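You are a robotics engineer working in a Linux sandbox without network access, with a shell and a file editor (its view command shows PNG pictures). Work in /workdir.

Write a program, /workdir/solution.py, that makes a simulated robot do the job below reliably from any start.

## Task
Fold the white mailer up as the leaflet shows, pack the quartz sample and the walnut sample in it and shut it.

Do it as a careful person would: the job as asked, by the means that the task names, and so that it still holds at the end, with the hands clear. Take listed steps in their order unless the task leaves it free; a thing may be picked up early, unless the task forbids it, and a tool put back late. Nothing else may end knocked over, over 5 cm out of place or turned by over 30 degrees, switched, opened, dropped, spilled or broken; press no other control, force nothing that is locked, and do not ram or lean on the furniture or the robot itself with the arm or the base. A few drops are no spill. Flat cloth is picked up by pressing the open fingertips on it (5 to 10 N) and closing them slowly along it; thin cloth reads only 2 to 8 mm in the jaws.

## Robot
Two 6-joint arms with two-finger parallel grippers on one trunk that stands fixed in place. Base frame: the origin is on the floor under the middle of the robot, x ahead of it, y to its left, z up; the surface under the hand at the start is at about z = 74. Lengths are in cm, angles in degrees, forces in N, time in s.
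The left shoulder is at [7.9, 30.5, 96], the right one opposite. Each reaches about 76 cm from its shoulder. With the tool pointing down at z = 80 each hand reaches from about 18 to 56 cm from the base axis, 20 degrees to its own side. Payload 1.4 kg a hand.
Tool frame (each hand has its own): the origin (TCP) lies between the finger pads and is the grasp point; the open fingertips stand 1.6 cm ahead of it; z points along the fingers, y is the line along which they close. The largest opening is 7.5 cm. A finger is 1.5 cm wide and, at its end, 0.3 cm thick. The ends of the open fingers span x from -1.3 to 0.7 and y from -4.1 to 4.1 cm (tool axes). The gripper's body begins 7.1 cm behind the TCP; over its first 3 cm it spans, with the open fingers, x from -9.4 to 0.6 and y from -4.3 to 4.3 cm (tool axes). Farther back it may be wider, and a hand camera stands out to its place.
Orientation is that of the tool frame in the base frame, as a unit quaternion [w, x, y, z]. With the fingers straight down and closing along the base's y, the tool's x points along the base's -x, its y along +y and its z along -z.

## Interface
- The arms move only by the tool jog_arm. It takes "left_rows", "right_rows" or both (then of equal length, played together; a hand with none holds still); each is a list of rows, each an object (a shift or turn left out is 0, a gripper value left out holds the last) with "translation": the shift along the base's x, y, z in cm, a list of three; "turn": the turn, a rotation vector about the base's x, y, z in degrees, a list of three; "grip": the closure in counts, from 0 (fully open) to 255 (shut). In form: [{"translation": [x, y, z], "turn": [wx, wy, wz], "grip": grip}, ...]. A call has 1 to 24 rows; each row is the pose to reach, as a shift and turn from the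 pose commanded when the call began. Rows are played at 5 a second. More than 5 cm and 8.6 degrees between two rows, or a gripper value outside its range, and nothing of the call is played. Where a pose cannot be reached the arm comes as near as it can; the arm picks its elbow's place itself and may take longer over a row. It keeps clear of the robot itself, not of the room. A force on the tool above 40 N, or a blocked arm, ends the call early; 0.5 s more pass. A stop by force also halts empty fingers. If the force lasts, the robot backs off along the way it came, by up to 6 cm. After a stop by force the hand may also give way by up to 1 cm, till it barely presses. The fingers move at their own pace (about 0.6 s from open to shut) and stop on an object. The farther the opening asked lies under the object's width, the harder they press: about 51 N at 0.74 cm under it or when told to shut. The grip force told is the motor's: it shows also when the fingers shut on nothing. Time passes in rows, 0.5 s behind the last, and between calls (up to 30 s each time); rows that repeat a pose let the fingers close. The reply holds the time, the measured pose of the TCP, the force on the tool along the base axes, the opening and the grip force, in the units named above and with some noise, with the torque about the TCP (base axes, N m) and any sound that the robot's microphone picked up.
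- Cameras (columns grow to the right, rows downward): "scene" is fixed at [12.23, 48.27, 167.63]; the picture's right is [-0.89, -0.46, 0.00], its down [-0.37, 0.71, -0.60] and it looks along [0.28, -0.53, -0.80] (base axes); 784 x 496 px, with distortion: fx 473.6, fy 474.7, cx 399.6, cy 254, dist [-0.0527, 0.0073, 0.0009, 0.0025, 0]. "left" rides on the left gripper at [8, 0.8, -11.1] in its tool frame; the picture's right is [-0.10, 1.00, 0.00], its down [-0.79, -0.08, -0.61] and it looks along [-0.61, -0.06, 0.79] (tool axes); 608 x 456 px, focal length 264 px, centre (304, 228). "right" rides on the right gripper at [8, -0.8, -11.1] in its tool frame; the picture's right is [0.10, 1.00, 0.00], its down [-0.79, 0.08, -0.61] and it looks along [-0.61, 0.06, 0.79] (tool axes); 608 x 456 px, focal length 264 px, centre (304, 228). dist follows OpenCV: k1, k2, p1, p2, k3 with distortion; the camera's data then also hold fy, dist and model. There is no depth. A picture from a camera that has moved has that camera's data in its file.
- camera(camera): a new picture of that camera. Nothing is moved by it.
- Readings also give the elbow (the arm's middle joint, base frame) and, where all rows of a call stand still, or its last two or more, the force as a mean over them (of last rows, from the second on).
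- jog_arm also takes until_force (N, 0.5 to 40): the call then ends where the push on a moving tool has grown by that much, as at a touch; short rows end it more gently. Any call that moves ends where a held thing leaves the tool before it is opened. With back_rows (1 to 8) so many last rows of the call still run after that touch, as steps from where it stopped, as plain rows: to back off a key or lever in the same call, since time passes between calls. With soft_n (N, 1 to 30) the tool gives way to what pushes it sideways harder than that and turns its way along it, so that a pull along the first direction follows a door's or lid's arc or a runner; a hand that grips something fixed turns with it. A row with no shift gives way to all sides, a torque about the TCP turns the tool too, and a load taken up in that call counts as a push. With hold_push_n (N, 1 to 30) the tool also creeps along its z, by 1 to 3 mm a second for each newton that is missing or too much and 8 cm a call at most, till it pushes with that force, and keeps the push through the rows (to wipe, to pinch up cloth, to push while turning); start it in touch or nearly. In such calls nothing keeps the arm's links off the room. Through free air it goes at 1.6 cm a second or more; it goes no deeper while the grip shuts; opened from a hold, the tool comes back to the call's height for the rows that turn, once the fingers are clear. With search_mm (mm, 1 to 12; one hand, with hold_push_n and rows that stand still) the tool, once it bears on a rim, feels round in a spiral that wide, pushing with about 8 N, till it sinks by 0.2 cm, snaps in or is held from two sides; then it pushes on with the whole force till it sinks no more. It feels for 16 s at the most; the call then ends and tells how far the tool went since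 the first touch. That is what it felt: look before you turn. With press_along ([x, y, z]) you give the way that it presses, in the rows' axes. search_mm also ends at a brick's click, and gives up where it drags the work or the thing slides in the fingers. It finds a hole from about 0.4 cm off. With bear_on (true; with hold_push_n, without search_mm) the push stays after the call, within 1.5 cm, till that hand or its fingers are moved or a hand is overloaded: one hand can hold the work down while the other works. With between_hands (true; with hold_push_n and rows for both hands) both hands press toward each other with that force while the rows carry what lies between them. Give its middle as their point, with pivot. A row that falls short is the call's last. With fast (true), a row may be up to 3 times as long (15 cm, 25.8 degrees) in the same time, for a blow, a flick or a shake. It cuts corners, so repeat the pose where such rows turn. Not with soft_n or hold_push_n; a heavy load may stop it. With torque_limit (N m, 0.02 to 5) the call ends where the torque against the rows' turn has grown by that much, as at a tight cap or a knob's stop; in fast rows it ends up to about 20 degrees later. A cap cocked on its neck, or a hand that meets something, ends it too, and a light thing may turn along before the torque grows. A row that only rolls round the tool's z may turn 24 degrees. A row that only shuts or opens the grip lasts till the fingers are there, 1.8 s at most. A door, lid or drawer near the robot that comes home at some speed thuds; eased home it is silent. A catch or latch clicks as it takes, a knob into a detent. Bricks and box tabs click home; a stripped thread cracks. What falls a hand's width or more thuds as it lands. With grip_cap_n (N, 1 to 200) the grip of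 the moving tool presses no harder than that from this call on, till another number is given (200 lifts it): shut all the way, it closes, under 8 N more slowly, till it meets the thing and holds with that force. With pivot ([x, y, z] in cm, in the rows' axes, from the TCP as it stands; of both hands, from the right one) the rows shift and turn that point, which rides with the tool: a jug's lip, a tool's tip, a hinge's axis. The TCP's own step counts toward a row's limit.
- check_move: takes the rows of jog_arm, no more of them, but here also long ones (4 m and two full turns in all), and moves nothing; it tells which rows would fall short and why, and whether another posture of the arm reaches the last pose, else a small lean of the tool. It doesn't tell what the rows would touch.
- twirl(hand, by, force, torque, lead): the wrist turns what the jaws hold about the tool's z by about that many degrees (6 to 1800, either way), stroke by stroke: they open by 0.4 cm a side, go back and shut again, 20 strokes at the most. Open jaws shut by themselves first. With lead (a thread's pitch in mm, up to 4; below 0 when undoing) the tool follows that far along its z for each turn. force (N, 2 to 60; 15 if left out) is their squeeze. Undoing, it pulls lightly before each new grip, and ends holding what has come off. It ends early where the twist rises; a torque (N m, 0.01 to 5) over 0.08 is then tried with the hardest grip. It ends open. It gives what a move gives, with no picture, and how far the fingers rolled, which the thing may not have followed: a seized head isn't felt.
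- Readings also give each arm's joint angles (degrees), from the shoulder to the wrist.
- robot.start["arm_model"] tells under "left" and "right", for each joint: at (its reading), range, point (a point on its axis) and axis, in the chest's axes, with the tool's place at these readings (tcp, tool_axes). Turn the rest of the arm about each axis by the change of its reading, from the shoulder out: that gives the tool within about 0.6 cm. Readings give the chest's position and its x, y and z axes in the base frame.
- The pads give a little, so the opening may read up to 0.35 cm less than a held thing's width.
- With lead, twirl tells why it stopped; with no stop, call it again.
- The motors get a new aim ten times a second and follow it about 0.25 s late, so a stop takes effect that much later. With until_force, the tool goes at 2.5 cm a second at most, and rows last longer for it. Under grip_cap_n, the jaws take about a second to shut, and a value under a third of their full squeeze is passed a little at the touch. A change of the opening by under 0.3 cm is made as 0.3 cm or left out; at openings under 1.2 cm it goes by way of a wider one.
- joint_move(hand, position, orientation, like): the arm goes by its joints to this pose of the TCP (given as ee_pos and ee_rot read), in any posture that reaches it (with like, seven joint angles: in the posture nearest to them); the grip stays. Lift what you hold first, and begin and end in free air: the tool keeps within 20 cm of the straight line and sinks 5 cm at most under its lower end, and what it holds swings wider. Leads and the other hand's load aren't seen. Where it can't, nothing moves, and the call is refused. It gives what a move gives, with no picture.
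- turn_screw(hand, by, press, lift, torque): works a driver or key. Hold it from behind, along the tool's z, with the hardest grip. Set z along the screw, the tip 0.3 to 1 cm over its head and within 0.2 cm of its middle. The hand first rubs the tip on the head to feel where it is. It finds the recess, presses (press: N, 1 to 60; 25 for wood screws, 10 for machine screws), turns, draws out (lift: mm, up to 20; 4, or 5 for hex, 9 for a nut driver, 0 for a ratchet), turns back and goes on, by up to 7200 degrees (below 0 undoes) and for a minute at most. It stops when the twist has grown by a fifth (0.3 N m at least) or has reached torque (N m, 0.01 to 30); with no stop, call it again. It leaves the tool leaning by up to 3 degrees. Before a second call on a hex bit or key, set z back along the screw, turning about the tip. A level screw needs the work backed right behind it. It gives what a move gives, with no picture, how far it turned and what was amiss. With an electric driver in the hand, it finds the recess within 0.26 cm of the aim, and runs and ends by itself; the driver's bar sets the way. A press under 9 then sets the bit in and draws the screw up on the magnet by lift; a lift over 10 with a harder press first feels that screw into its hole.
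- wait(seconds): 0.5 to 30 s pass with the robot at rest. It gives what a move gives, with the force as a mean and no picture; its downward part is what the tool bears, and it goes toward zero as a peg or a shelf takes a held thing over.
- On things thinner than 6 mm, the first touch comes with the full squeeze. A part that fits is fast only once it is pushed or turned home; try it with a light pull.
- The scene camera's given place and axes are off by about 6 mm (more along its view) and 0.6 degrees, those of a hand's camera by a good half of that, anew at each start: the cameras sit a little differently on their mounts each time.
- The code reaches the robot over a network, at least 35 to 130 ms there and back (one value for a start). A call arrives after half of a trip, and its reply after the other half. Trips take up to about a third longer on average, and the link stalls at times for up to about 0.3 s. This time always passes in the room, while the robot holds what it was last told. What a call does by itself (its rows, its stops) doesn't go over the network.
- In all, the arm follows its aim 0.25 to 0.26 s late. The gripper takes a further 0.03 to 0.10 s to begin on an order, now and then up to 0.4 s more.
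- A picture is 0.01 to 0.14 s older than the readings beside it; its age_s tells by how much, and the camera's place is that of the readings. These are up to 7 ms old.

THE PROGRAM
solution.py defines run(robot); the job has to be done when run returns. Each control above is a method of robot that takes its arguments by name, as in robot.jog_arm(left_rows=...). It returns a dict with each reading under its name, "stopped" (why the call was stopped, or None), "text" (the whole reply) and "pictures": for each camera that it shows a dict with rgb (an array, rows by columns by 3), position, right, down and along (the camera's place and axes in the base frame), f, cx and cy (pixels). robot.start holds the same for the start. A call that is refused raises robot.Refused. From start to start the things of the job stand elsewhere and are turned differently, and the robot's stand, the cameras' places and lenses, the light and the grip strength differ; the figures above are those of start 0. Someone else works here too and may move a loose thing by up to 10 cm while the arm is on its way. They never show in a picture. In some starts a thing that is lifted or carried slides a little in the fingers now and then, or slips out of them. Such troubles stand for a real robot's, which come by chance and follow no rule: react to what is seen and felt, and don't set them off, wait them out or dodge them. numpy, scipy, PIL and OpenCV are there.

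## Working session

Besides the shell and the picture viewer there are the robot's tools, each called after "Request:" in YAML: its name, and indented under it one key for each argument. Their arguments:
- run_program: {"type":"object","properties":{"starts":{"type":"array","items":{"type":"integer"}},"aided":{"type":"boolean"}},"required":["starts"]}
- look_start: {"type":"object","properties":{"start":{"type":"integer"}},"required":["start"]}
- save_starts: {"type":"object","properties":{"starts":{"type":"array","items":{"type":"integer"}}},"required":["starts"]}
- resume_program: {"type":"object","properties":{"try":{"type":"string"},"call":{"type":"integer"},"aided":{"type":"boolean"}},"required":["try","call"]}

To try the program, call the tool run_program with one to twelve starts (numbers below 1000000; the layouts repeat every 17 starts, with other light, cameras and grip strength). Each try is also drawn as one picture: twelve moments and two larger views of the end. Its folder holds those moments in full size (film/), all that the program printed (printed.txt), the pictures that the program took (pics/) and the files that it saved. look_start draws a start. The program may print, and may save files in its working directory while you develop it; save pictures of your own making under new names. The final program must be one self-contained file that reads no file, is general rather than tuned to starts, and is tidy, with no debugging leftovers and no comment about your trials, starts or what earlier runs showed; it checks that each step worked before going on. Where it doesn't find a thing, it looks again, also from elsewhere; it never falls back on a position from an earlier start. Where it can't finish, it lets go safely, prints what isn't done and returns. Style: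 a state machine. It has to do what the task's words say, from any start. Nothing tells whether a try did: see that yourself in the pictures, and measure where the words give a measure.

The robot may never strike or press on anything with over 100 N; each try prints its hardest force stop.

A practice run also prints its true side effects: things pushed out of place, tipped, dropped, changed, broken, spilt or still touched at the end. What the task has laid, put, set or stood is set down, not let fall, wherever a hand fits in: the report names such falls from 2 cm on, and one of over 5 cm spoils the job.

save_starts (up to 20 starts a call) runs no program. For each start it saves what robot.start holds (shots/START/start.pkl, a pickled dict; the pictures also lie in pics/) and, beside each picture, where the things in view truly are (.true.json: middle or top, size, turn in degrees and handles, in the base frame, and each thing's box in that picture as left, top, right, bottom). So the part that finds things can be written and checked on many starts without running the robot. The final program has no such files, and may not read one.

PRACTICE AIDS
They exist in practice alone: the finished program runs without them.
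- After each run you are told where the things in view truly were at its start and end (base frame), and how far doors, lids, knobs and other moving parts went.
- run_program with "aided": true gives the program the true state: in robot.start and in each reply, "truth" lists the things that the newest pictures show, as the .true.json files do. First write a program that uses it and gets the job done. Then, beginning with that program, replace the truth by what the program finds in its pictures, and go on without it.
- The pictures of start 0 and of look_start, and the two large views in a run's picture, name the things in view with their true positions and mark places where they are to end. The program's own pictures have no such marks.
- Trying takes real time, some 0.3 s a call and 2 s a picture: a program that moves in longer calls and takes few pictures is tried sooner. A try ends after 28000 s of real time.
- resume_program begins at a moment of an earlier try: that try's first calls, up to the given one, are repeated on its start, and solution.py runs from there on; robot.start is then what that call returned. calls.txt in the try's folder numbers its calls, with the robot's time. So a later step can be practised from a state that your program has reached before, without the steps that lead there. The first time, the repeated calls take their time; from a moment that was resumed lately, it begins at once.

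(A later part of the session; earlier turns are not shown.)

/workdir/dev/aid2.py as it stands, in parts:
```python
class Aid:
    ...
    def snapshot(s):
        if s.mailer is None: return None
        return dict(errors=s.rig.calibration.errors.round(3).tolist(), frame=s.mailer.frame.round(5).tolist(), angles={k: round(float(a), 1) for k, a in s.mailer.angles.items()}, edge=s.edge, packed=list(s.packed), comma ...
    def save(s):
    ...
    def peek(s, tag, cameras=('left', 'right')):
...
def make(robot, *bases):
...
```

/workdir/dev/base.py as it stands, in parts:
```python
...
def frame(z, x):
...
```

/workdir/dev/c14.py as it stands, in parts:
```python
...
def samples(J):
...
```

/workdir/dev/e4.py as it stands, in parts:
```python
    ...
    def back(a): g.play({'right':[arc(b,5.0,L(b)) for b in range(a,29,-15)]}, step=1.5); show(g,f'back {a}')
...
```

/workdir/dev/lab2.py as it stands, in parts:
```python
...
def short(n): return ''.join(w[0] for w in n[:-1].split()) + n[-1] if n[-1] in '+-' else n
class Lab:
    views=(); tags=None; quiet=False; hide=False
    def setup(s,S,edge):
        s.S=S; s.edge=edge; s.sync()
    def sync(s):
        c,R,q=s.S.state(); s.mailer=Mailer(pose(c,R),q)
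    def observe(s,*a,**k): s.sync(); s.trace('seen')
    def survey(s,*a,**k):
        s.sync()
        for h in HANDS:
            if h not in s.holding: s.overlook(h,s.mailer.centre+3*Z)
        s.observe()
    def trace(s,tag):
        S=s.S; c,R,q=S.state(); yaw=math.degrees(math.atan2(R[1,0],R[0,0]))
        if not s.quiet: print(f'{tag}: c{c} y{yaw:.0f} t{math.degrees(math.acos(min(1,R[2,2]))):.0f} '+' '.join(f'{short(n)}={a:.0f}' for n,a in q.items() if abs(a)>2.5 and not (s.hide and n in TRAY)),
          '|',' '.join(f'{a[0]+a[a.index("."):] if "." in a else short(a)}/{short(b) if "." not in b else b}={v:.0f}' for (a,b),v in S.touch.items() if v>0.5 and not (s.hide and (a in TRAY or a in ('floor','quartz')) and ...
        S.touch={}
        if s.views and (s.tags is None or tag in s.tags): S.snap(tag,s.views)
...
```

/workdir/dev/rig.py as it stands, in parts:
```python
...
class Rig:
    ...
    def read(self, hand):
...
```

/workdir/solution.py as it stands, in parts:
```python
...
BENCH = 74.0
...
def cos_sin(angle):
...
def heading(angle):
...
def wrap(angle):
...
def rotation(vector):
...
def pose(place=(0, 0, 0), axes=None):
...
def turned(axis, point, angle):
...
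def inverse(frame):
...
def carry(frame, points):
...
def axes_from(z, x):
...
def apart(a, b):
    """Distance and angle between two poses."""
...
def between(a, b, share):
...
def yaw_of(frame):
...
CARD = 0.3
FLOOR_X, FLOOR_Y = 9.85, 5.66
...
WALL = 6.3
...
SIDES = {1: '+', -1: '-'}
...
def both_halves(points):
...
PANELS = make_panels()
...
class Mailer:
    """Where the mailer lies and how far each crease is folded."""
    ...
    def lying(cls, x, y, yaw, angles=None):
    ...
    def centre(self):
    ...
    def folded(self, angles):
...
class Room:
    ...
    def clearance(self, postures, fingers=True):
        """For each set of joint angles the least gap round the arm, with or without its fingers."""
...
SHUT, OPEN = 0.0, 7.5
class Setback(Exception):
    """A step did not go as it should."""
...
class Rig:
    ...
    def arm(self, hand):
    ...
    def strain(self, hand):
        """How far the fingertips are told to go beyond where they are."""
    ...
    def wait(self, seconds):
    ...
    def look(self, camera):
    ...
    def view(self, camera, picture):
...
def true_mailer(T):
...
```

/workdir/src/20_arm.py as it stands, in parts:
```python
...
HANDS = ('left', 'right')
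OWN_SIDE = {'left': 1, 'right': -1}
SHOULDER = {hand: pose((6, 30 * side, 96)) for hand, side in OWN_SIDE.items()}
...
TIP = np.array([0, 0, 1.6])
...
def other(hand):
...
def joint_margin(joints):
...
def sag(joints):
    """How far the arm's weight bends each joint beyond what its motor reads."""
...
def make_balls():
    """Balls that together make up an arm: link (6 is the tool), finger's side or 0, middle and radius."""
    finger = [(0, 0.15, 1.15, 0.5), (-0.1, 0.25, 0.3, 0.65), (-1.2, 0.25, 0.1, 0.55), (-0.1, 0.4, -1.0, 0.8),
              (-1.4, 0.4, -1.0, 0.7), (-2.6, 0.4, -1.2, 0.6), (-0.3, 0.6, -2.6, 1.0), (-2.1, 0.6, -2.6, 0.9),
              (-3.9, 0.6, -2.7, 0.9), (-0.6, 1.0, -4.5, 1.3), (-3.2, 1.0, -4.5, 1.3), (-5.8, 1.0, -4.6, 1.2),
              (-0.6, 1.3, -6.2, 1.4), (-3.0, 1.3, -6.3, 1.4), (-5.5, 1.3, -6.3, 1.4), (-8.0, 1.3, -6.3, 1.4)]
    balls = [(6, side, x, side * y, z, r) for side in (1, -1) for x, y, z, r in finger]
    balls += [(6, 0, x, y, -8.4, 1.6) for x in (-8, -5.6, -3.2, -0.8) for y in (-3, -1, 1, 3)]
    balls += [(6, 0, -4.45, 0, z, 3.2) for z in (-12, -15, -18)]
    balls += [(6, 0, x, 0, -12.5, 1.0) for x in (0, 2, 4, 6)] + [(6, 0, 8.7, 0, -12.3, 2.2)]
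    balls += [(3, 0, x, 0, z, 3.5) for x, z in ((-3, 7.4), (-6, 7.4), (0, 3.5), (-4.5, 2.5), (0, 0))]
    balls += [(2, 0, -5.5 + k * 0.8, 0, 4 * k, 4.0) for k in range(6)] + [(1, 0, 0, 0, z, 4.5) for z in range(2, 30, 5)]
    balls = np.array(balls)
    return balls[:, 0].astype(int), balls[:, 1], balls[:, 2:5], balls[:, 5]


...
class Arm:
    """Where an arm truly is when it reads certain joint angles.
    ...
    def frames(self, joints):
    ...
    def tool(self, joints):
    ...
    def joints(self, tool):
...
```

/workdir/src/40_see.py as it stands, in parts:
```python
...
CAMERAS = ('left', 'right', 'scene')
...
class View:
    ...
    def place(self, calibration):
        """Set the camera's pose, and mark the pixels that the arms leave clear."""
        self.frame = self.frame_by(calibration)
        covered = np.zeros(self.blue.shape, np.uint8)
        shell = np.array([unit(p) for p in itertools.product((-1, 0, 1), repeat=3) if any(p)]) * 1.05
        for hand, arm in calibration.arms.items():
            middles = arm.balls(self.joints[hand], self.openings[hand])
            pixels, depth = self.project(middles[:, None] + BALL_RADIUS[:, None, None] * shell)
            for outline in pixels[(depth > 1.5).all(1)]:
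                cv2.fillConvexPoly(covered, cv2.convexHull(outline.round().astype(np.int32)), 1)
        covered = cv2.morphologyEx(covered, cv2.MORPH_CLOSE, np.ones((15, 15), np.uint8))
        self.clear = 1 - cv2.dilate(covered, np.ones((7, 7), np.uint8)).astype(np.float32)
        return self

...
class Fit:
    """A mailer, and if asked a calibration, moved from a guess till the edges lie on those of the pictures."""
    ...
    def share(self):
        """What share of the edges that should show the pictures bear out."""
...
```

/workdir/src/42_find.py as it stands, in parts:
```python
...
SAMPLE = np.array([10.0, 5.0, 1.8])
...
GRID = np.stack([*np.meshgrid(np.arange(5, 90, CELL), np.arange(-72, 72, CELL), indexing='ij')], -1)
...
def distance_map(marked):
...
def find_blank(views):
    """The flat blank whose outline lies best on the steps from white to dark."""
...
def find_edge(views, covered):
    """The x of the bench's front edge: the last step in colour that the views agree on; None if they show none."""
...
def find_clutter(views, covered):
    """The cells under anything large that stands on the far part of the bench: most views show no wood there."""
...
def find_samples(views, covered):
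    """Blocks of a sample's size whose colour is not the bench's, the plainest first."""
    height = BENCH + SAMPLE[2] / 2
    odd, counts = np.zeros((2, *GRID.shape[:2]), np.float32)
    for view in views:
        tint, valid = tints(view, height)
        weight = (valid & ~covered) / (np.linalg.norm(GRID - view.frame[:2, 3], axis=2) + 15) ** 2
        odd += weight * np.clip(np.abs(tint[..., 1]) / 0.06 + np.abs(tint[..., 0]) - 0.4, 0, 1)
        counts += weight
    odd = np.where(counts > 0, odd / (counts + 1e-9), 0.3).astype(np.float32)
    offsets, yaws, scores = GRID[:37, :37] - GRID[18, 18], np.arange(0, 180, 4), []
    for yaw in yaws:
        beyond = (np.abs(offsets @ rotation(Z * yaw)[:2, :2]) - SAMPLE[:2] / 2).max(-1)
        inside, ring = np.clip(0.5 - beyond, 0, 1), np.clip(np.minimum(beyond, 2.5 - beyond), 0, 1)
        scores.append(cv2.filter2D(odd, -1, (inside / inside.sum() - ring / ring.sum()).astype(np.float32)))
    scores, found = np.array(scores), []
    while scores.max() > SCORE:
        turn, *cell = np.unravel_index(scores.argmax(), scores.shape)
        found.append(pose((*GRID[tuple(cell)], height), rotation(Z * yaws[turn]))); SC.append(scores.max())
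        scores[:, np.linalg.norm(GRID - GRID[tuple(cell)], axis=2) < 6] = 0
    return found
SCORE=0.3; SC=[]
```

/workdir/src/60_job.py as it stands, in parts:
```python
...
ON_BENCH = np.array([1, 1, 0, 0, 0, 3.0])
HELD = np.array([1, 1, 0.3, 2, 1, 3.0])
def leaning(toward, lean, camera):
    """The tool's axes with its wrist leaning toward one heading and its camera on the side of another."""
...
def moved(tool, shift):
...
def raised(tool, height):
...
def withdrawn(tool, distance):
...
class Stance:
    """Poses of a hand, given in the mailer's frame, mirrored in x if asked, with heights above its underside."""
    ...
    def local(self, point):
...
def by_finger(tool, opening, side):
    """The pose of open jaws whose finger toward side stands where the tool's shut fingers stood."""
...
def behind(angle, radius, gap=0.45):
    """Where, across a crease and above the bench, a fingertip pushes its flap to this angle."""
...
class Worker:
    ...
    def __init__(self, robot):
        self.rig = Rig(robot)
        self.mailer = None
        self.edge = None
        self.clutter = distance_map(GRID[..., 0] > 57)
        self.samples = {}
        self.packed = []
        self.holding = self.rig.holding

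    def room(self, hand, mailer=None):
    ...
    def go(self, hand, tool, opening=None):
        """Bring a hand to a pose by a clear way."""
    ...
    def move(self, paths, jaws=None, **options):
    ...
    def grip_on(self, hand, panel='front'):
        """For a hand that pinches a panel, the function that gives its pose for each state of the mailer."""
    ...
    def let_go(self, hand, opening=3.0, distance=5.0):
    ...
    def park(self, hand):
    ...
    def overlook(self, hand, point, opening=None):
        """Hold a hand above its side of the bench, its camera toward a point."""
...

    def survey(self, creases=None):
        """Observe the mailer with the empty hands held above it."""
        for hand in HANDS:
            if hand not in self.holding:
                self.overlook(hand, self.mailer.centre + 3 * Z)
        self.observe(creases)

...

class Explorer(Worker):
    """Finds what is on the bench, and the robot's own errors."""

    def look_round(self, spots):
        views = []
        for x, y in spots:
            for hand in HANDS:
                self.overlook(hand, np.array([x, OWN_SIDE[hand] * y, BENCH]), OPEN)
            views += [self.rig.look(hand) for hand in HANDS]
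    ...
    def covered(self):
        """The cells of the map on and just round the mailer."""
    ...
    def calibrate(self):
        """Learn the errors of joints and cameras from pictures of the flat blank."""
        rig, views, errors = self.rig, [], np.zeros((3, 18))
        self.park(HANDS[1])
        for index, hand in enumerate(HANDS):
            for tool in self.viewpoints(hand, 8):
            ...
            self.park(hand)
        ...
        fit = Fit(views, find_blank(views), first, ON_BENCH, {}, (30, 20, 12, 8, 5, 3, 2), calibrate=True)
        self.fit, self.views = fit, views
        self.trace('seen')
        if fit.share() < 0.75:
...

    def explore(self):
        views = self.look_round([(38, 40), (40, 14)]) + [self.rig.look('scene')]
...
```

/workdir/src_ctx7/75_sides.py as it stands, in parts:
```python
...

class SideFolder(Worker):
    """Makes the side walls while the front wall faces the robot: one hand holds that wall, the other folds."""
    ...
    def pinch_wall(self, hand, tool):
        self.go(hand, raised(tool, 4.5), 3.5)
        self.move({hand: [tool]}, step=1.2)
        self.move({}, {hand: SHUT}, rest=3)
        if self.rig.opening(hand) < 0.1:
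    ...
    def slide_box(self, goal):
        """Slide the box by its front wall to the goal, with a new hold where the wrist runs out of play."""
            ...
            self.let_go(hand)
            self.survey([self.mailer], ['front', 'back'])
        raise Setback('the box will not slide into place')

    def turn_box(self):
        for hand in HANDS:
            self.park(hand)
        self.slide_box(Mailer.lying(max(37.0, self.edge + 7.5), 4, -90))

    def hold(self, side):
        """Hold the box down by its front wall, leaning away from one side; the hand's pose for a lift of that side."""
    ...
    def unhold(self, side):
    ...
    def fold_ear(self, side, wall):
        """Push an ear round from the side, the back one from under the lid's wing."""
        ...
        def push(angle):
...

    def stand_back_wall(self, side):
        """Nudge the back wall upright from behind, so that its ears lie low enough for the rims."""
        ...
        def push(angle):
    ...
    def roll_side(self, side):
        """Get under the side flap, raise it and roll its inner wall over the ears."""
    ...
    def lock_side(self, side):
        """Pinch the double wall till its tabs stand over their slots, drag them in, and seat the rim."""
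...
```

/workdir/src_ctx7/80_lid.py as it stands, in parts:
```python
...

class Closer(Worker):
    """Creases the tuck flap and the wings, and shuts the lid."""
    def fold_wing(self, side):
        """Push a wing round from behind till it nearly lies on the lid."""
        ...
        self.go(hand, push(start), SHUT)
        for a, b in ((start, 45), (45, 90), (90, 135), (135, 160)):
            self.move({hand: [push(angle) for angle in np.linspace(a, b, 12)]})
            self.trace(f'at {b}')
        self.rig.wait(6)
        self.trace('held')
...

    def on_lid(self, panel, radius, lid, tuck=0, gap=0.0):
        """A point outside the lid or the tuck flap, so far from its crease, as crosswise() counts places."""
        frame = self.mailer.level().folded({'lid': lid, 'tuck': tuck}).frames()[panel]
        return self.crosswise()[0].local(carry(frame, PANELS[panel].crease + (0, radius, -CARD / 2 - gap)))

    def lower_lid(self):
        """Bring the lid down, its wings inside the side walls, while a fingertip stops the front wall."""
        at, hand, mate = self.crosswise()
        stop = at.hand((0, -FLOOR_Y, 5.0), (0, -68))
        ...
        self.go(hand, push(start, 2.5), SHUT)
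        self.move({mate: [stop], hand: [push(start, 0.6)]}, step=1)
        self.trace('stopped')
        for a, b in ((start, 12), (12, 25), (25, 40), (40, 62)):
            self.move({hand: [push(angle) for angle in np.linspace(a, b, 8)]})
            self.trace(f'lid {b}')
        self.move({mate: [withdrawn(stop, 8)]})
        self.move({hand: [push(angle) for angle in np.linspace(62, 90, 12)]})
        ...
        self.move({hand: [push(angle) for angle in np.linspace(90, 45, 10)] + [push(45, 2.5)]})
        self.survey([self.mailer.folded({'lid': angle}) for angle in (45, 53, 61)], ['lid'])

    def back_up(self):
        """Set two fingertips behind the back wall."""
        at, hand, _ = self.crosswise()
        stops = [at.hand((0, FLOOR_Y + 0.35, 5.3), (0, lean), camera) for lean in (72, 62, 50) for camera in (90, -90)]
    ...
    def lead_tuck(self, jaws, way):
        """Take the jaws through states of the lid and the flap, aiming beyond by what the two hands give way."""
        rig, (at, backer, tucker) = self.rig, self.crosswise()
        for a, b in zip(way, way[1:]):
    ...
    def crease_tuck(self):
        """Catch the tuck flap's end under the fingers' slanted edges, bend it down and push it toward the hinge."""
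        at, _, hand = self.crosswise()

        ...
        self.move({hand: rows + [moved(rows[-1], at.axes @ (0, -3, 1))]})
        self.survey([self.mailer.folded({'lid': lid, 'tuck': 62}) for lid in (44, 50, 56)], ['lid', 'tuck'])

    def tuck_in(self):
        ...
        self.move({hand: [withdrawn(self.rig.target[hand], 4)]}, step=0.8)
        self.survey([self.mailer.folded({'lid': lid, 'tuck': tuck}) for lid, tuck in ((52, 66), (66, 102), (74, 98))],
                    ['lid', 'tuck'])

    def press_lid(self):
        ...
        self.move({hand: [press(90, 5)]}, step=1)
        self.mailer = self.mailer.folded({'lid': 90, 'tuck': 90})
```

View /workdir/pics/a.png

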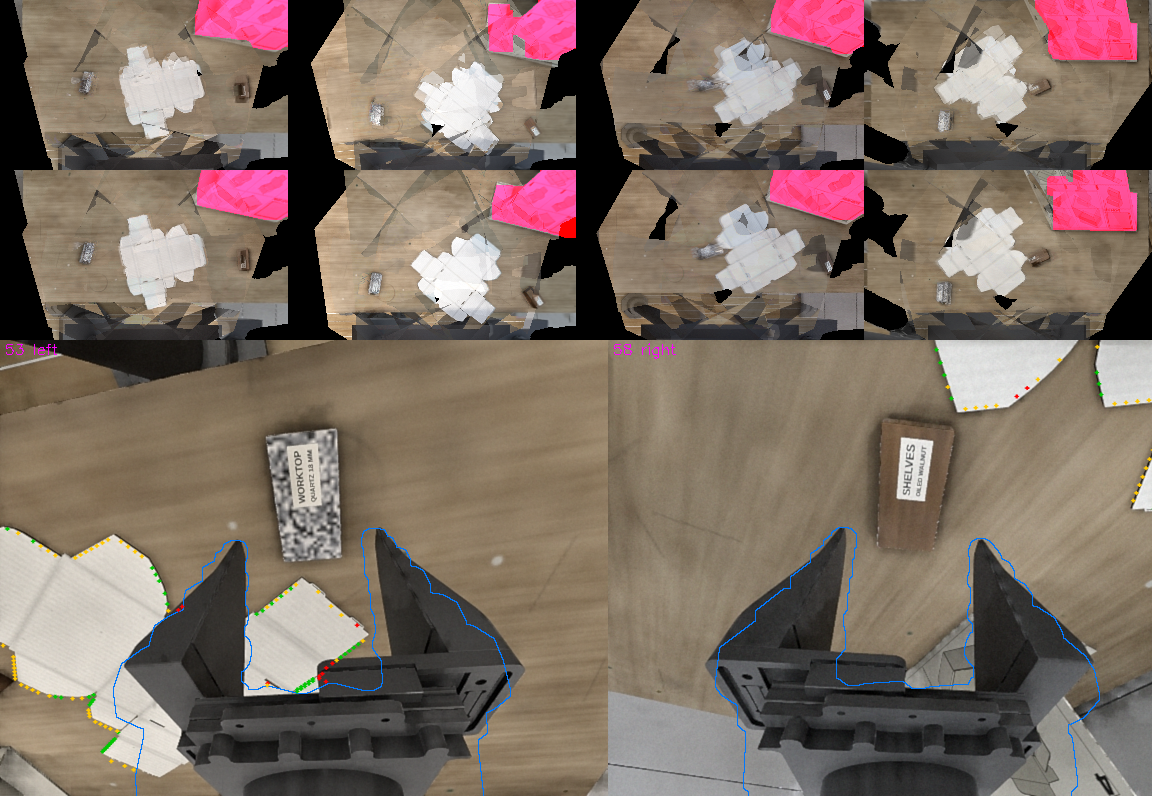

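```bash
cd /workdir && python - <<'E'
def sub(f,a,b,n=1):
    s=open(f).read(); assert s.count(a)>=1,(f,a); open(f,'w').write(s.replace(a,b))
sub('src/20_arm.py',"(-0.6, 1.3, -6.2, 1.4), (-3.0","(-0.3, 1.5, -6.0, 1.4), (-3.0")
sub('src/20_arm.py',"    balls += [(6, 0, -4.45, 0, z, 3.2)","    balls += [(6, 0, -0.5, y, -6.9, 1.3) for y in (-3, -1, 1, 3)]\n    balls += [(6, 0, -4.45, 0, z, 3.2)")
sub('src/40_see.py',"if any(p)]) * 1.05","if any(p)]) * 1.15")
sub('src/42_find.py',"while scores.max() > SCORE:","while scores.max() > 0.48:")
sub('src/42_find.py',"; SC.append(scores.max())","")
sub('src/42_find.py',"SCORE=0.3; SC=[]\n","")
s=open('src/60_job.py').read()
a=s.index('    def survey(self'); b=s.index('class Explorer')
s=s[:a]+'''    def look(self):
        return [self.rig.look(camera) for camera in CAMERAS]

    def survey(self, creases=None):
        """Observe the mailer with the free hands held above it."""
        for hand in HANDS:
            if hand not in self.holding:
                self.overlook(hand, self.mailer.centre + 3 * Z)
        self.observe(self.look(), creases)

    def observe(self, views, creases=None, guesses=None):
        """Fit the mailer to pictures, with the named creases free.

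        The mailer as a whole, and each crease's angle, may come with several guesses: the best fit is kept."""
        creases, box = creases or {}, HELD if self.holding else ON_BENCH
        spread = {name: 8.0 if name in creases else 1.0 * (abs(angle) > 5) for name, angle in self.mailer.angles.items()}

        def best_of(mailers, **options):
            return max((Fit(views, mailer, self.rig.calibration, box, spread, **options) for mailer in mailers),
                       key=lambda fit: fit.score)
        fit = best_of(guesses or [self.mailer if self.holding else self.mailer.level()])
        if fit.share() < 0.5 and not self.holding:
            around = [self.mailer.level().moved(pose((x, y, 0))) for x, y in itertools.product(range(-10, 11, 4), repeat=2)]
            fit = best_of([fit.mailer, best_of(around, reaches=(30, 20, 12, 6)).mailer])
        for name, angles in creases.items():
            if angles:
                fit = best_of([fit.mailer] + [fit.mailer.folded({name: angle}) for angle in angles])
        self.fit = fit  # dev
        self.trace('seen')
        if fit.share() < 0.4:
            raise Setback('the mailer does not look as it should')
        self.mailer = fit.mailer

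    def confirm(self):
        """Make sure, just before touching it, that the mailer is still where it was."""
        before = self.mailer
        self.observe(self.look())
        distance, angle = apart(before.level().frame, self.mailer.level().frame)
        self.mailer = before if distance < 1 and angle < 4 else self.mailer
        if self.mailer is not before:
            raise Setback('the mailer is no longer where it was')


'''+s[b:]
a=s.index('    def explore(self)')
s=s[:a]+'''    def samples_in(self, views):
        """The samples that pictures show on the open bench."""
        off_bench = (GRID[..., 0] < self.edge + 0.5) | (GRID[..., 0] > 75) | (np.abs(GRID[..., 1]) > 66)
        return find_samples(views, self.covered() | (self.clutter < 3) | off_bench)

    def explore(self):
        spots = next(self.lookouts)
        views = self.look_round(spots) + [self.rig.look('scene')]
        self.mailer = find_blank(views)
        self.clutter = distance_map(find_clutter(views, self.covered()))
        more = self.calibrate()
        views = [view.place(self.rig.calibration) for view in views]
        self.clutter = distance_map(find_clutter(views + more, self.covered()))
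        self.edge = find_edge([view for view in views + more if view.camera in HANDS], self.covered())
        if self.edge is None:
            raise Setback("the bench's edge does not show")
        self.note_samples(views)

    def note_samples(self, views):
        """Share out the samples that are not yet packed between the hands, looking from elsewhere if one is missing."""
        hands = [hand for hand in HANDS if hand not in self.packed]
        for _ in range(3):
            found = self.samples_in(views)[:len(hands)]
            if len(found) == len(hands):
                self.samples = dict(zip(hands, sorted(found, key=lambda frame: -frame[1, 3])))
                self.trace(f'samples {[(f[:2, 3], round(yaw_of(f))) for f in self.samples.values()]} edge {self.edge:.1f}', ())
                return
            views = self.look_round(next(self.lookouts)) + [self.rig.look('scene')]
        raise Setback('a sample is not to be seen')


'''
s=s.replace('''        self.packed = []
        self.holding''','''        self.packed = []
        self.lookouts = itertools.cycle([[(38, 40), (40, 14)], [(32, 44), (46, 28)], [(44, 44), (32, 24)]])
        self.holding''')
s=s.replace("        self.fit, self.views = fit, views\n","        self.fit = fit  # dev\n")
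open('src/60_job.py','w').write(s)
E
cat > src/62_samples.py <<'E'
class Packer(Explorer):
    """Moves the samples: first out of the way, later into the box."""

    @staticmethod
    def sample_grasps(frame):
        """Poses of jaws round a sample, the upright ones first."""
        grasps = []
        for lean, flip in itertools.product((0, 10, -10, 20, -20, 30, -30, 45, -45), (1, -1)):
            c, s = cos_sin(lean)
            axes = axes_from(frame[:3, :3] @ (s, 0, -c), flip * frame[:3, 0])
            grasps.append(pose(carry(frame, (0, 0, -0.5)) - axes @ TIP, axes))
        return grasps

    def holds_sample(self, hand):
        return self.rig.jaws[hand] == SHUT and abs(self.rig.opening(hand) - SAMPLE[1]) < 0.5

    def pick_up(self, hand, plan):
        """Take a hand's sample, after a look from just above it; the way on that plan gives for it."""
        for _ in range(4):
            expected = self.samples[hand]
            self.go(hand, raised(plan(hand, expected)[0], 7), OPEN)
            near = [frame for frame in self.samples_in([self.rig.look(hand)]) if apart(frame, expected)[0] < 13]
            if not near:
                self.note_samples(self.look_round(next(self.lookouts)))
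                continue
            self.samples[hand] = near[0]
            way = plan(hand, near[0])
            distance, angle = apart(raised(way[0], 7), self.rig.target[hand])
            if distance < 2.5 and angle < 15:
                break
        else:
            raise Setback('a sample does not stay in sight')
        self.move({hand: [raised(way[0], 3), way[0]]}, step=1.5)
        self.move({}, {hand: SHUT}, rest=3)
        self.trace('taken', [hand])
        if not self.holds_sample(hand):
            raise Setback('the jaws have missed a sample')
        self.holding.add(hand)
        return way

    def set_down(self, hand, way, opening):
        """Carry a sample along a way and let go at its end; if that is blocked, put it back."""
        rig = self.rig
        arrived = rig.move({hand: way[1:-1]}, step=2, rest=1) and self.holds_sample(hand)
        arrived = arrived and rig.move({hand: [raised(way[-1], 0.5), raised(way[-1], -0.1)]}, step=1, rest=2)
        self.trace('down', [hand])
        if not self.holds_sample(hand):
            raise Setback('a sample has slipped from the jaws')
        if not arrived:
            reached = int(np.argmin([apart(tool, rig.tool(hand))[0] for tool in way]))
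            self.move({hand: way[max(reached - 1, 0)::-1]}, step=2, rest=1)
            raise Setback("a sample's way is blocked")
        self.holding.discard(hand)
        self.move({}, {hand: opening}, rest=2)

    def way_aside(self, hand, frame):
        """The best grasp of a sample, and its way to the hand's end of the bench."""
        plans = []
        for grasp, yaw in itertools.product(self.sample_grasps(frame), range(-180, 180, 30)):
            if abs(wrap(yaw - yaw_of(frame))) < 100:
                spot = pose((max(self.edge + 9, 30), OWN_SIDE[hand] * 50, frame[2, 3]), rotation(Z * yaw))
                leave = spot @ inverse(frame) @ grasp
                merit = min(3, self.merit(hand, [raised(grasp, 7), grasp, leave]))
                plans.append((merit - apart(grasp, leave)[1] / 100 - abs(spot[1, 0]), grasp, leave))
        _, grasp, leave = max(plans, key=lambda plan: plan[0])
        return [grasp, raised(grasp, 1), raised(leave, 1), leave]

    def clear_samples(self):
        """Move the samples out of the blank's sweep."""
        for hand in HANDS:
            if OWN_SIDE[hand] * self.samples[hand][1, 3] < 44:
                way = self.pick_up(hand, self.way_aside)
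                self.set_down(hand, way, OPEN)
                self.samples[hand] = way[-1] @ inverse(way[0]) @ self.samples[hand]
                self.move({hand: [raised(way[-1], 7)]})

    def way_in(self, hand, frame):
        """The best grasp of a sample, and its way: low round the lid's wing, over the side wall and down."""
        box, out, plans = self.mailer.level().frame, -OWN_SIDE[hand], []
        level, over = CARD / 2 + SAMPLE[2] * (len(self.packed) + 0.5), WALL + SAMPLE[2] / 2 + 1.3
        for grasp, yaw, wide in itertools.product(self.sample_grasps(frame), (0, 180), (20, 23)):
            stops = [(out * wide, 12, 2), (out * wide, 1, 2), (out * 17, -1, 2), (out * 17, -1, over),
                     (0, -1, over), (0, -0.3, over - 1), (0, -0.3, level)]
            way = [grasp, raised(grasp, 1)] + [box @ pose(stop, rotation(Z * yaw)) @ inverse(frame) @ grasp for stop in stops]
            turn = apart(grasp, way[-1])[1]
            if turn < 150:
                merit = min(1.0, self.merit(hand, [raised(grasp, 7), *way[1:], between(way[2], way[3], 0.6)]))
                plans.append((merit - turn / 500 - wide / 30, way))
        self.trace(f'plan {max(p[0] for p in plans):.2f}', ())
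        return max(plans, key=lambda plan: plan[0])[1]

    def pack(self, hand):
        self.park(other(hand))
        way = self.pick_up(hand, self.way_in)
        self.set_down(hand, way, SAMPLE[1] + 0.7)
        self.packed.append(hand)
        del self.samples[hand]
        self.move({hand: [raised(way[-1], 1), way[-2], raised(way[-3], 1)]}, step=1.5)


E
cat > src/65_drag.py <<'E'
BLANK_MIDDLE = np.array([0, 5.0, 0])
PRESS_SPOTS = np.array([(x, y, 0.0) for x, y in both_halves(
    [(4, -9.3), (12, -8.6), (13.2, -3), (13.2, 3), (19.5, -2), (19.5, 2), (12, 8.6), (11.2, 17.8), (4, 19), (3.5, 25.5)])])
CREEP = 1.15


class Dragger(Worker):
    """Slides the flat blank about under two fingertips."""

    def drag_blank(self):
        """Slide the blank to the open middle of the bench, turn it there, and slide a side flap out over the edge."""
        goal = Mailer.lying(self.edge + 11.7, np.interp(self.edge, (21, 22, 32), (18, 14, 11)), 185)
        clearing = np.array([max(38, self.edge + 13), 7, goal.centre[2]])
        for _ in range(10):
            middle, turn = carry(self.mailer.frame, BLANK_MIDDLE), wrap(goal.yaw - self.mailer.yaw)
            shift = carry(goal.frame, BLANK_MIDDLE) - middle
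            if abs(goal.centre[0] - self.mailer.centre[0]) < 1.1 and abs(shift[1]) < 2.5 and abs(turn) < 6:
                return
            if abs(turn) > 25:
                shift = clearing - middle
                turn = turn if np.linalg.norm(shift) < 8 else 0
            shift = shift * min(1.0, 16 / np.linalg.norm(shift))
            self.stroke(middle, CREEP * shift, np.clip(CREEP * turn, -60, 60))
            for hand in HANDS:
                self.overlook(hand, middle + shift)
            views = self.look()
            self.observe(views, guesses=[Mailer(find_blank(views).frame, self.mailer.angles)])
        raise Setback('the blank will not slide into place')

    def stroke_path(self, hand, middle, shift, turn):
        """The way of one hand's fingertips, on a flap well out to its side."""
        ideal, plans = middle + 16 * OWN_SIDE[hand] * heading(90 - turn / 2), []
        flat = PRESS_SPOTS[((PRESS_SPOTS[:, 1] < FLOOR_Y) | (self.mailer.angles['back'] < 8))
                           & ((PRESS_SPOTS[:, 1] > -FLOOR_Y) | (self.mailer.angles['front'] < 8))]
        for spot in sorted(carry(self.mailer.frame, flat), key=lambda p: np.linalg.norm(p - ideal))[:5]:
            tips = [carry(turned(Z, middle, share * turn), spot) + share * shift for share in np.linspace(0, 1, 6)]
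            for lean in (12, 25, 40):
                path = []
                for tip in tips:
                    toward = math.degrees(math.atan2(*(SHOULDER[hand][:3, 3] - tip)[1::-1]))
                    axes = leaning(toward - 25 * OWN_SIDE[hand], lean, toward)
                    path.append(pose((*tip[:2], BENCH - 0.2) - axes @ TIP, axes))
                inside = min(tip[0] for tip in tips) - self.edge - 1
                plans.append((min(2.0, inside, self.merit(hand, path)), path))
        return max(plans, key=lambda plan: plan[0])[1]

    def stroke(self, middle, shift, turn):
        """Press two fingertips on the blank and lead them on, aiming beyond by as much as the arms give way."""
        rig, paths = self.rig, {}
        for hand in HANDS:
            paths[hand] = self.stroke_path(hand, middle, shift, turn)
            self.go(hand, raised(paths[hand][0], 3), SHUT)
        self.move({hand: [raised(path[0], 1.2), path[0], path[0]] for hand, path in paths.items()}, step=1)
        self.trace('pressed')
        going = rig.move({hand: path[1:] for hand, path in paths.items()}, step=1.5)
        for _ in range(4):
            short = {hand: (carry(path[-1], TIP) - carry(rig.tool(hand), TIP)) * (1, 1, 0) for hand, path in paths.items()}
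            self.trace(f'short {list(short.values())}')
            if not going or max(map(np.linalg.norm, short.values())) < 0.7:
                break
            if max(np.linalg.norm(rig.strain(hand)) for hand in HANDS) > 5:
                break
            going = rig.move({hand: [moved(rig.target[hand], short[hand])] for hand in HANDS}, step=0.6, rest=1)
        ends = {hand: moved(rig.target[hand], -rig.strain(hand) * (1, 1, 0)) for hand in HANDS}
        self.move({hand: [raised(end, 0.3), raised(end, 1), raised(end, 3)] for hand, end in ends.items()}, step=1.2)


E
cat > src/70_walls.py <<'E'
PINCH_X, PINCH_R = 1.5, 3.0
PUSH_X, PUSH_R, FORK = 2.2, 4.8, 5.0
TILT, LOW = 16, 26


class WallFolder(Worker):
    """Raises the back and front walls while a side flap points at the robot and the lid to its right."""

    def crosswise(self):
        """The stance with x away from the robot."""
        return Stance(self.mailer.level(), -1)

    @staticmethod
    def jaws_round_front(mailer, radius):
        """The left jaws' pose round the front wall, so far from its crease."""
        at = Stance(Mailer(mailer.frames()['front']), -1)
        return at.hand((PINCH_X, -FLOOR_Y - radius, -0.6 + (radius - PINCH_R) * 0.15), (0, -72))

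    def tip_blank(self):
        """Press the side flap down over the bench's edge, so that the blank tips up."""
        at, flat = self.crosswise(), self.mailer
        pivot = at.local((self.edge, flat.centre[1], BENCH))[0]
        spot = max(pivot - 3.5, -15.5)

        def tipped(tilt):
            return Mailer(turned(-Y, np.array([self.edge, 0, BENCH]), tilt) @ flat.frame, {**flat.angles, 'outer+': -7})
        self.go('left', self.jaws_round_front(tipped(TILT), 10), 4.0)
        depth = (pivot - spot) * math.tan(math.radians(TILT))
        presses = [[at.hand((spot, y, z), (lean, tilt), camera) for z in (1.8, -depth)]
                   for lean in (15, 25, 35, 45) for y in (0, 3) for tilt in (0, 12) for camera in (90, -90)]
        above, down = max(presses, key=lambda path: min(2.5, self.merit('right', path)))
        self.go('right', above, SHUT)
        self.confirm()
        self.holding.add('right')
        for _ in range(4):
            self.move({'right': [down]}, step=0.7, rest=2)
            self.observe(self.look(), guesses=[tipped(tilt) for tilt in range(4, 31, 4)])
            tilt = math.degrees(math.acos(self.mailer.frame[2, 2]))
            if 12 < tilt < 25:
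                return above
            down = raised(down, (tilt - TILT) * 0.05)
        raise Setback('the blank does not tip')

    def take_front(self):
        """Take the front wall by its faces."""
        at, flat, above = self.crosswise(), self.mailer, None
        if flat.angles['front'] < LOW:
            above = self.tip_blank()
        else:
            self.go('left', self.jaws_round_front(flat, 9), 3.0)
        self.move({'left': [self.jaws_round_front(self.mailer, radius) for radius in (9, PINCH_R)]}, step=1)
        self.move({}, {'left': SHUT}, rest=3)
        self.trace('pinched')
        if self.rig.opening('left') < 0.1:
            raise Setback('the jaws have missed the front wall')
        self.holding.add('left')
        if above is not None:
            self.move({'right': [above, withdrawn(above, 6)]}, step=1.5)
            self.holding.discard('right')
        c, s = cos_sin(LOW)
        self.move({'left': [at.hand((PINCH_X, -FLOOR_Y - PINCH_R * c, 0.4 + PINCH_R * s), (0, LOW - 90))]}, step=1, turn=4)
        self.see_held(flat)

    def see_held(self, place):
        """Observe the blank while its front wall is held low: the stiff crease may lift the floor a little."""
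        self.mailer = place.folded({'front': LOW})
        self.overlook('right', place.centre)
        lifted = place.moved(turned(X, PANELS['back'].crease, -5))
        self.observe(self.look(), {'front': (), 'back': ()},
                     [self.mailer, lifted.folded({'front': LOW - 5, 'back': place.angles['back'] + 5})])

    def start_back(self):
        """Start the back wall's crease: pin that wall to the bench and swing the floor up."""
        if self.mailer.angles['back'] > 35:
            return
        place = Mailer.lying(max(41.5, self.edge + 11), 11, 180)
        self.move({'left': [self.grip_on('left')(place, LOW)]}, step=1.5, turn=4, rest=1)
        self.see_held(place)
        grip, place, at = self.grip_on('left'), self.mailer.level().folded({'back': 0}), self.crosswise()

        def swung(angle):
            return grip(place.moved(turned(X, PANELS['back'].crease, -angle)), max(3, LOW - angle))

        def pin(height):
            return at.hand((PINCH_X, FLOOR_Y + 1.8, height), (0, 45))
        top = next((a for a in (92, 88, 84) if joint_margin(self.rig.arm('left').joints(swung(a))) > 6), 80)
        self.go('right', pin(2.5), SHUT)
        self.move({'right': [pin(-1.0)]}, step=0.8, rest=1)
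        self.trace('pinned')
        self.move({'left': [swung(angle) for angle in np.linspace(0, top, 22)]})
        self.rig.wait(5)
        self.trace(f'swung {top}')
        self.move({'left': [swung(angle) for angle in np.linspace(top, 50, 8)]})
        self.move({'right': [pin(0.5), pin(1.5), withdrawn(pin(2), 22)]})
        self.move({'left': [swung(angle) for angle in np.linspace(50, 0, 10)]})
        self.mailer = place.folded({'back': 48, 'front': LOW})
        self.observe(self.look(), {'back': (30, 40, 56), 'front': ()})
        if self.mailer.angles['back'] < 30:
            raise Setback('the back wall has not taken its crease')

    def push_pose(self, wall, angle, depth, opening=SHUT):
        """A fingertip behind a wall that stands at this angle; toward the end it bears down by depth."""
        at, way = self.crosswise(), PANELS[wall].outward[1]
        y, z = behind(angle, PUSH_R, np.interp(angle, (50, 145), (0.2 if opening else 0.35, -0.35)))
        tip = (PUSH_X, way * (FLOOR_Y + y), z - depth * np.interp(angle, (130, 145), (0, 1)))
        lean = np.interp(angle, (45, 100, 120, 145), (40, 40, 50, 35) if opening else (76, 70, 58, 38))
        return by_finger(at.hand(tip, (0, way * lean)), opening, at.axes[:, 1] * way)

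    def crease_wall(self, wall, push):
        """Push a wall over, a little farther each time, till it springs back to just short of upright."""
        depth = 0.8
        for _ in range(5):
            if self.mailer.angles[wall] > 85:
                return
            push(depth)
            self.mailer = self.mailer.folded({wall: 84})
            self.survey({'front': (), 'back': (), wall: (62, 74, 92)})
            depth += min(1.0, (87.5 - self.mailer.angles[wall]) * 0.15)
        raise Setback(f'the {wall} wall will not stay up')

    def push_back(self, depth):
        grip, place = self.grip_on('left'), self.mailer.level().moved(pose(-0.3 * Z))
        angles = np.linspace(self.mailer.angles['back'] - 4, 145, 20)
        self.go('right', withdrawn(self.push_pose('back', angles[0], 0), 2), SHUT)
        self.move({'right': [self.push_pose('back', angle, depth) for angle in angles],
                   'left': [grip(place, np.interp(angle, (45, 60, 90, 125), (30, 60, 60, LOW))) for angle in angles]})
        self.rig.wait(7)
        self.trace('held')
        self.move({'right': [self.push_pose('back', angle, depth) for angle in np.linspace(145, 70, 12)]})
        self.mailer = self.mailer.level().folded({'front': LOW})

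    def raise_back(self):
        self.crease_wall('back', self.push_back)

    def start_front(self):
        """Turn the front wall up in the jaws, and let go of it."""
        grip, place = self.grip_on('left'), self.mailer.level().moved(pose(-0.2 * Z))
        self.move({'left': [grip(place, angle) for angle in np.linspace(LOW, 107, 18)]})
        self.rig.wait(6)
        self.move({'left': [grip(place, angle) for angle in np.linspace(107, 62, 8)]})
        self.let_go('left')
        self.mailer = self.mailer.folded({'front': 60})
        self.survey({'front': (40, 52), 'back': ()})
        if self.mailer.angles['front'] < 35:
            raise Setback('the front wall has not taken its crease')

    def push_front(self, depth):
        """Bring the front wall upright in the jaws, open them and push on, against a finger behind the box."""
        at, rest = self.crosswise(), self.mailer.angles['front']

        def pinch(angle):
            y, z = behind(angle, PUSH_R, 0)
            return at.hand((PUSH_X, -FLOOR_Y - y, z), (0, angle - 90))

        def foot(angle):
            return at.hand((PUSH_X, FLOOR_Y + np.interp(angle, (100, 135), (0.1, -0.5)), 1.0), (0, 58))

        def sweep(angles):
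            self.move({'left': [self.push_pose('front', angle, depth, FORK) for angle in angles],
                       'right': [foot(angle) for angle in angles]})
        self.go('right', withdrawn(foot(0), 2), SHUT)
        self.go('left', withdrawn(pinch(rest), 4), 3.0)
        self.confirm()
        self.move({'left': [pinch(rest)], 'right': [withdrawn(foot(0), 0.4)]}, step=1)
        self.move({}, {'left': SHUT}, rest=3)
        self.move({'left': [raised(pinch(angle), -0.2) for angle in np.linspace(rest, 100, 8)], 'right': [foot(0)]})
        self.trace('upright')
        widths = np.linspace(0.5, FORK, 6)
        self.move({'left': [by_finger(pinch(100), width, -at.axes[:, 1]) for width in widths]}, {'left': widths})
        self.move({'left': [self.push_pose('front', 100, 0, FORK)]}, turn=4)
        sweep(np.linspace(100, 145, 12))
        self.rig.wait(7)
        self.trace('held')
        sweep(np.linspace(145, 70, 12))
        self.move({hand: [withdrawn(self.rig.target[hand], 5)] for hand in HANDS})

    def raise_front(self):
        self.crease_wall('front', self.push_front)


E
python - <<'E'
def sub(f,a,b):
    s=open(f).read(); assert s.count(a)>=1,(f,a); open(f,'w').write(s.replace(a,b))
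f='/workdir/src/75_sides.py'
sub(f,"class SideFolder(Worker):","class SideFolder(Worker):")
sub(f,"        self.go(hand, raised(tool, 4.5), 3.5)\n","        self.go(hand, raised(tool, 4.5), 3.5)\n        self.confirm()\n")
sub(f,"self.survey([self.mailer], ['front', 'back'])","self.survey({'front': (), 'back': ()})")
sub(f,'''    def turn_box(self):
        for hand in HANDS:
            self.park(hand)
        self.slide_box(Mailer.lying(max(37.0, self.edge + 7.5), 4, -90))
''','''    def face_front(self, y):
        self.slide_box(Mailer.lying(max(37.0, self.edge + 7.5), y, -90))
''')
s=open(f).read()
a=s.index('    def stand_back_wall')
s=s[:a]+'''    def fold_ears(self):
        for hand in HANDS:
            self.park(hand)
        self.face_front(4)
        for side, tag in SIDES.items():
            for _ in range(4):
                walls = [wall for wall in ('back', 'front') if self.mailer.angles[f'{wall} ear{tag}'] < 72]
                if not walls:
                    break
                self.hold(side)
                for wall in walls:
                    self.fold_ear(side, wall)
                self.unhold(side)
                self.survey({'front': (), 'back': (), **{f'{wall} ear{tag}': (0, 45, 65) for wall in walls}})
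            else:
                raise Setback('an ear will not stay in')

'''+s[a:]
s+='''
    def make_sides(self):
        for side in (-1, 1):
            if side not in self.locked:
                self.face_front(4)
                self.hold(side)
                if not self.locked:
                    self.stand_back_wall(side)
                self.roll_side(side)
                self.lock_side(side)
                self.unhold(side)
                self.survey({'front': (), 'back': (), 'outer' + SIDES[side]: (55,)})
                if self.mailer.angles['outer' + SIDES[side]] < 80:
                    raise Setback('a side wall has sprung open')
                self.locked.append(side)


'''
open(f,'w').write(s)
sub('/workdir/src/60_job.py',"        self.packed = []\n","        self.packed = []\n        self.locked = []\n")
f='/workdir/src/80_lid.py'
s=open(f).read()
s=s.replace("class Closer(Worker):","class Closer(SideFolder, WallFolder):")
s=s.replace("self.crosswise()[0].local","self.crosswise().local")
s=s.replace("at, hand, mate = self.crosswise()","at, hand, mate = self.crosswise(), 'right', 'left'")
s=s.replace("at, hand, _ = self.crosswise()","at, hand = self.crosswise(), 'right'")
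s=s.replace("at, _, hand = self.crosswise()","at, hand = self.crosswise(), 'left'")
s=s.replace("rig, (at, backer, tucker) = self.rig, self.crosswise()","rig, at, backer, tucker = self.rig, self.crosswise(), 'right', 'left'")
s=s.replace('''        for a, b in ((start, 45), (45, 90), (90, 135), (135, 160)):
            self.move({hand: [push(angle) for angle in np.linspace(a, b, 12)]})
            self.trace(f'at {b}')
''','''        self.move({hand: [push(angle) for angle in np.linspace(start, 160, 44)]})
''')
s=s.replace('''    def on_lid(self''','''    def fold_wings(self):
        self.face_front(0)
        for side in (-1, 1):
            name = 'wing' + SIDES[side]
            for _ in range(4):
                if self.mailer.angles[name] > 76:
                    break
                self.hold(side)
                self.fold_wing(side)
                self.unhold(side)
                self.survey({'lid': (), name: (0, 45, 68)})
            else:
                raise Setback('a wing will not stay in')

    def on_lid(self''')
s=s.replace('''        at, hand, mate = self.crosswise(), 'right', 'left'
        stop''','''        self.slide_box(Mailer.lying(max(38.0, self.edge + 12), 7, 180))
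        at, hand, mate = self.crosswise(), 'right', 'left'
        stop''')
s=s.replace('''        self.move({mate: [stop], hand: [push(start, 0.6)]}, step=1)
''','''        self.confirm()
        self.move({mate: [stop], hand: [push(start, 0.6)]}, step=1)
''')
s=s.replace('''        for a, b in ((start, 12), (12, 25), (25, 40), (40, 62)):
            self.move({hand: [push(angle) for angle in np.linspace(a, b, 8)]})
            self.trace(f'lid {b}')
''','''        self.move({hand: [push(angle) for angle in np.linspace(start, 62, 32)]})
        self.trace('lid 62')
''')
s=s.replace('''        self.survey([self.mailer.folded({'lid': angle}) for angle in (45, 53, 61)], ['lid'])
''','''        self.mailer = self.mailer.folded({'lid': 52})
        self.survey({'lid': (20, 36, 44, 60)})
        if self.mailer.angles['lid'] < 40:
            raise Setback('the lid has not taken its crease')
''')
s=s.replace('''        at, hand = self.crosswise(), 'right'
''','''        at, hand = self.crosswise(), 'right'
        if hand in self.holding:
            return
''')
s=s.replace('''        at, hand = self.crosswise(), 'left'

        def jaws(lid, tuck, lean):''','''        self.back_up()
        at, hand = self.crosswise(), 'left'

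        def jaws(lid, tuck, lean):''')
s=s.replace('''        self.survey([self.mailer.folded({'lid': lid, 'tuck': 62}) for lid in (44, 50, 56)], ['lid', 'tuck'])
''','''        self.mailer = self.mailer.folded({'lid': 50, 'tuck': 62})
        self.survey({'lid': (42, 58), 'tuck': (0, 25, 45)})
        if self.mailer.angles['tuck'] < 45:
            raise Setback('the tuck flap has not taken its crease')
''')
s=s.replace('''        at, hand = self.crosswise(), 'left'
        across''','''        self.back_up()
        at, hand = self.crosswise(), 'left'
        across''')
s=s.replace('''        self.survey([self.mailer.folded({'lid': lid, 'tuck': tuck}) for lid, tuck in ((52, 66), (66, 102), (74, 98))],
                    ['lid', 'tuck'])
''','''        self.mailer = self.mailer.folded({'lid': 68, 'tuck': 100})
        self.survey({'lid': (52, 60, 76), 'tuck': (66, 85)})
        if self.mailer.angles['lid'] < 60 or self.mailer.angles['tuck'] < 88:
            raise Setback('the tuck flap is not behind the front wall')
''')
s=s.replace('''        self.mailer = self.mailer.folded({'lid': 90, 'tuck': 90})''','''        self.mailer = self.mailer.folded({'lid': 90, 'tuck': 90})
        self.holding.clear()
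        self.survey({'lid': (55, 70, 80), 'tuck': ()})
        if self.mailer.angles['lid'] < 87:
            raise Setback('the lid does not stay shut')


''')
open(f,'w').write(s)
E
cat > src/85_run.py <<'E'
# ------------------------------------------------------------------ the state machine

# For each state: what it is for, the state after it, and the state after a setback.
STATES = {
    'explore': ('find the things on the bench', 'clear_samples', 'explore'),
    'clear_samples': ('move the samples aside', 'drag_blank', 'clear_samples'),
    'drag_blank': ('slide the blank to the edge', 'take_front', 'drag_blank'),
    'take_front': ('take hold of the front wall', 'start_back', 'drag_blank'),
    'start_back': ('crease the back wall', 'raise_back', 'drag_blank'),
    'raise_back': ('raise the back wall', 'start_front', 'drag_blank'),
    'start_front': ('crease the front wall', 'raise_front', 'drag_blank'),
    'raise_front': ('raise the front wall', 'fold_ears', 'raise_front'),
    'fold_ears': ('fold the ears in', 'make_sides', 'fold_ears'),
    'make_sides': ('roll and lock the side walls', 'pack_samples', 'make_sides'),
    'pack_samples': ('pack the samples', 'fold_wings', 'pack_samples'),
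    'fold_wings': ("fold the lid's wings in", 'lower_lid', 'fold_wings'),
    'lower_lid': ('crease the lid', 'crease_tuck', 'lower_lid'),
    'crease_tuck': ('crease the tuck flap', 'tuck_in', 'crease_tuck'),
    'tuck_in': ('tuck the flap in', 'press_lid', 'tuck_in'),
    'press_lid': ('shut the lid', None, 'press_lid'),
}
TRIES = 4


class Job(Closer, Dragger, Packer):

    def pack_samples(self):
        for hand in HANDS:
            if hand not in self.packed:
                self.slide_box(Mailer.lying(max(41, self.edge + 16), -3 * OWN_SIDE[hand], -90 + 38 * OWN_SIDE[hand]))
                self.pack(hand)
                self.survey()

    def release(self):
        """Take the strain off both hands, open them and draw them back."""
        rig = self.rig
        self.holding.clear()
        for hand in HANDS:
            opening = min(OPEN, rig.opening(hand) + 2) if rig.opening(hand) > 0.1 else SHUT
            rig.move({hand: [rig.tool(hand)]}, step=1, grip_cap_n=200)
            rig.move({}, {hand: opening}, rest=3)
            if self.room(hand).clearance([rig.joints(hand)])[0] < 2:
                rig.move({hand: [withdrawn(rig.target[hand], 4)]}, step=1)

    def run(self, state='explore'):
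        setbacks = dict.fromkeys(STATES, 0)
        while state:
            try:
                self.trace('STATE ' + state)
                getattr(self, state)()
                state = STATES[state][1]
            except (Setback, self.rig.robot.Refused) as setback:
                self.trace(f'SETBACK {setback}')
                setbacks[state] += 1
                if setbacks[state] >= self.tries:
                    break
                self.release()
                state = STATES[state][2]
                self.survey()
        for hand in HANDS:
            self.park(hand)
        return state
E
cat > dev/c17.py <<'E'
HIDE = True
def main(robot):
    J = make(robot, Job); J.tries = 1
    trace = J.trace
    def t(tag, hands=HANDS):
        if tag.startswith('STATE'): out(tag); J.save(); return
        if tag.startswith('SETBACK'):
            import traceback, sys; out([f'{t.name}:{t.lineno}' for t in traceback.extract_tb(sys.exc_info()[2])][1:])
            trace(tag, hands)
            if J.tries == 1: raise RuntimeError('stop')
            return
        trace(tag, hands)
        if tag in ('down', 'taken') and hands != HANDS:
            T = robot.truth; B = inverse(true_mailer(T).frame)
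            out('    ', [(n, T[n + ' sample']['centre'], carry(B, T[n + ' sample']['centre']).round(1), T[n + ' sample']['tilt']) for n in ('quartz', 'walnut') if n + ' sample' in T])
    J.trace = t
    out('END', J.run(globals().get('FROM', 'explore'))); J.rig.wait(10); J.peek('end')
E
sed -i 's/packed=list(s.packed), /packed=list(s.packed), locked=list(s.locked), /; s/s.packed = list(STATE.get(.packed., ()));/s.packed = list(STATE["packed"]); s.locked = list(STATE["locked"]);/' dev/aid2.py
./b.sh c17 && python -m pyflakes solution.py 2>&1 | head
```

```text
python3.13: No module named pyflakes
```

```bash
cd /workdir && sed -n 1,200p dev/sim.py | grep -n "def \|class \|samples\|quartz" | head -40; python - <<'E'
s=open('/workdir/dev/lab2.py').read()
a=s.index('    def observe'); b=s.index('    def trace')
s=s[:a]+'''    def look(s): return []
    def observe(s,*a,**k): s.sync(); s.trace('seen')
    def true_samples(s):
        S=s.S; r=[]
        for n in ('quartz','walnut'):
            b=S.d.body(n); r.append(pose(b.xpos*100,b.xmat.reshape(3,3)))
        return r
    def samples_in(s,views): return s.true_samples()
    def explore(s): s.clutter=distance_map((GRID[...,0]>58)&(GRID[...,1]<-15)); s.samples=dict(zip(HANDS,s.true_samples())); s.rig.look=lambda c: None
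'''+s[b:]
s=s.replace("def trace(s,tag):","def trace(s,tag,hands=()):")
s=s.replace("class Lab:","""def sag(joints): return 0*joints
def _ideal(s,hand,errors): s.offsets=np.zeros(6); s.shoulder=SHOULDER[hand]
Arm.__init__=_ideal
def find_blank(views): return Mailer.lying(0,0,0)
class Lab:""")
open('/workdir/dev/lab2.py','w').write(s)
E
```

```text
5:def S(v,k=0.01): return ' '.join(f'{x*k:.6g}' for x in np.ravel(v))
6:def finger_pts(s,a,b):
13:def build(edge,c,yaw,kc,mu):
35:    def panel(n):
48:    smp=''.join(f'<body name="{n}" pos="0.5 {y} 0.749"><joint name="{n}" type="free"/><geom name="{n}" type="box" size="0.05 0.025 0.009" mass="{m}" contype="1" conaffinity="15" friction="0.5"/></body>' for n,y,m in (('quartz',0.5,0.2),('walnut',-0.5,0.06)))
54:def q_sim(q):
56:class Sim:
57:    class Refused(Exception): pass
58:    def __init__(s,edge=23,c=(38,0),yaw=0,kc=0.0255,mu=(1.0,0.65,0.4),angles={},hands=None,frac=0.6):
71:    def pose(s,h): b=s.d.body(h); return b.xpos*100,b.xmat.reshape(3,3).copy()
72:    def wrench(s,h):
77:    def run(s,T):
93:    def state(s):
96:    def reply(s,stopped=None):
104:    def wait(s,seconds): s.run(seconds); return s.reply()
105:    def jog_arm(s,left_rows=None,right_rows=None,until_force=None,grip_cap_n=None,**kw):
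129:    def render(s,az,el,dist=200,look=None,W=300,H=250,f=1300):
138:            n=s.m.geom(i).name; col[i]=(110,150,255) if n[:5]=='left.' else (255,130,110) if n[:6]=='right.' else (170,130,80) if n=='bench' else (90,90,90) if n=='platform' else (120,220,120) if n in('quartz','walnut') else (255,255,245)
142:    def snap(s,tag,views):
145:    def sheet(s,name='s.png',cols=4):
```

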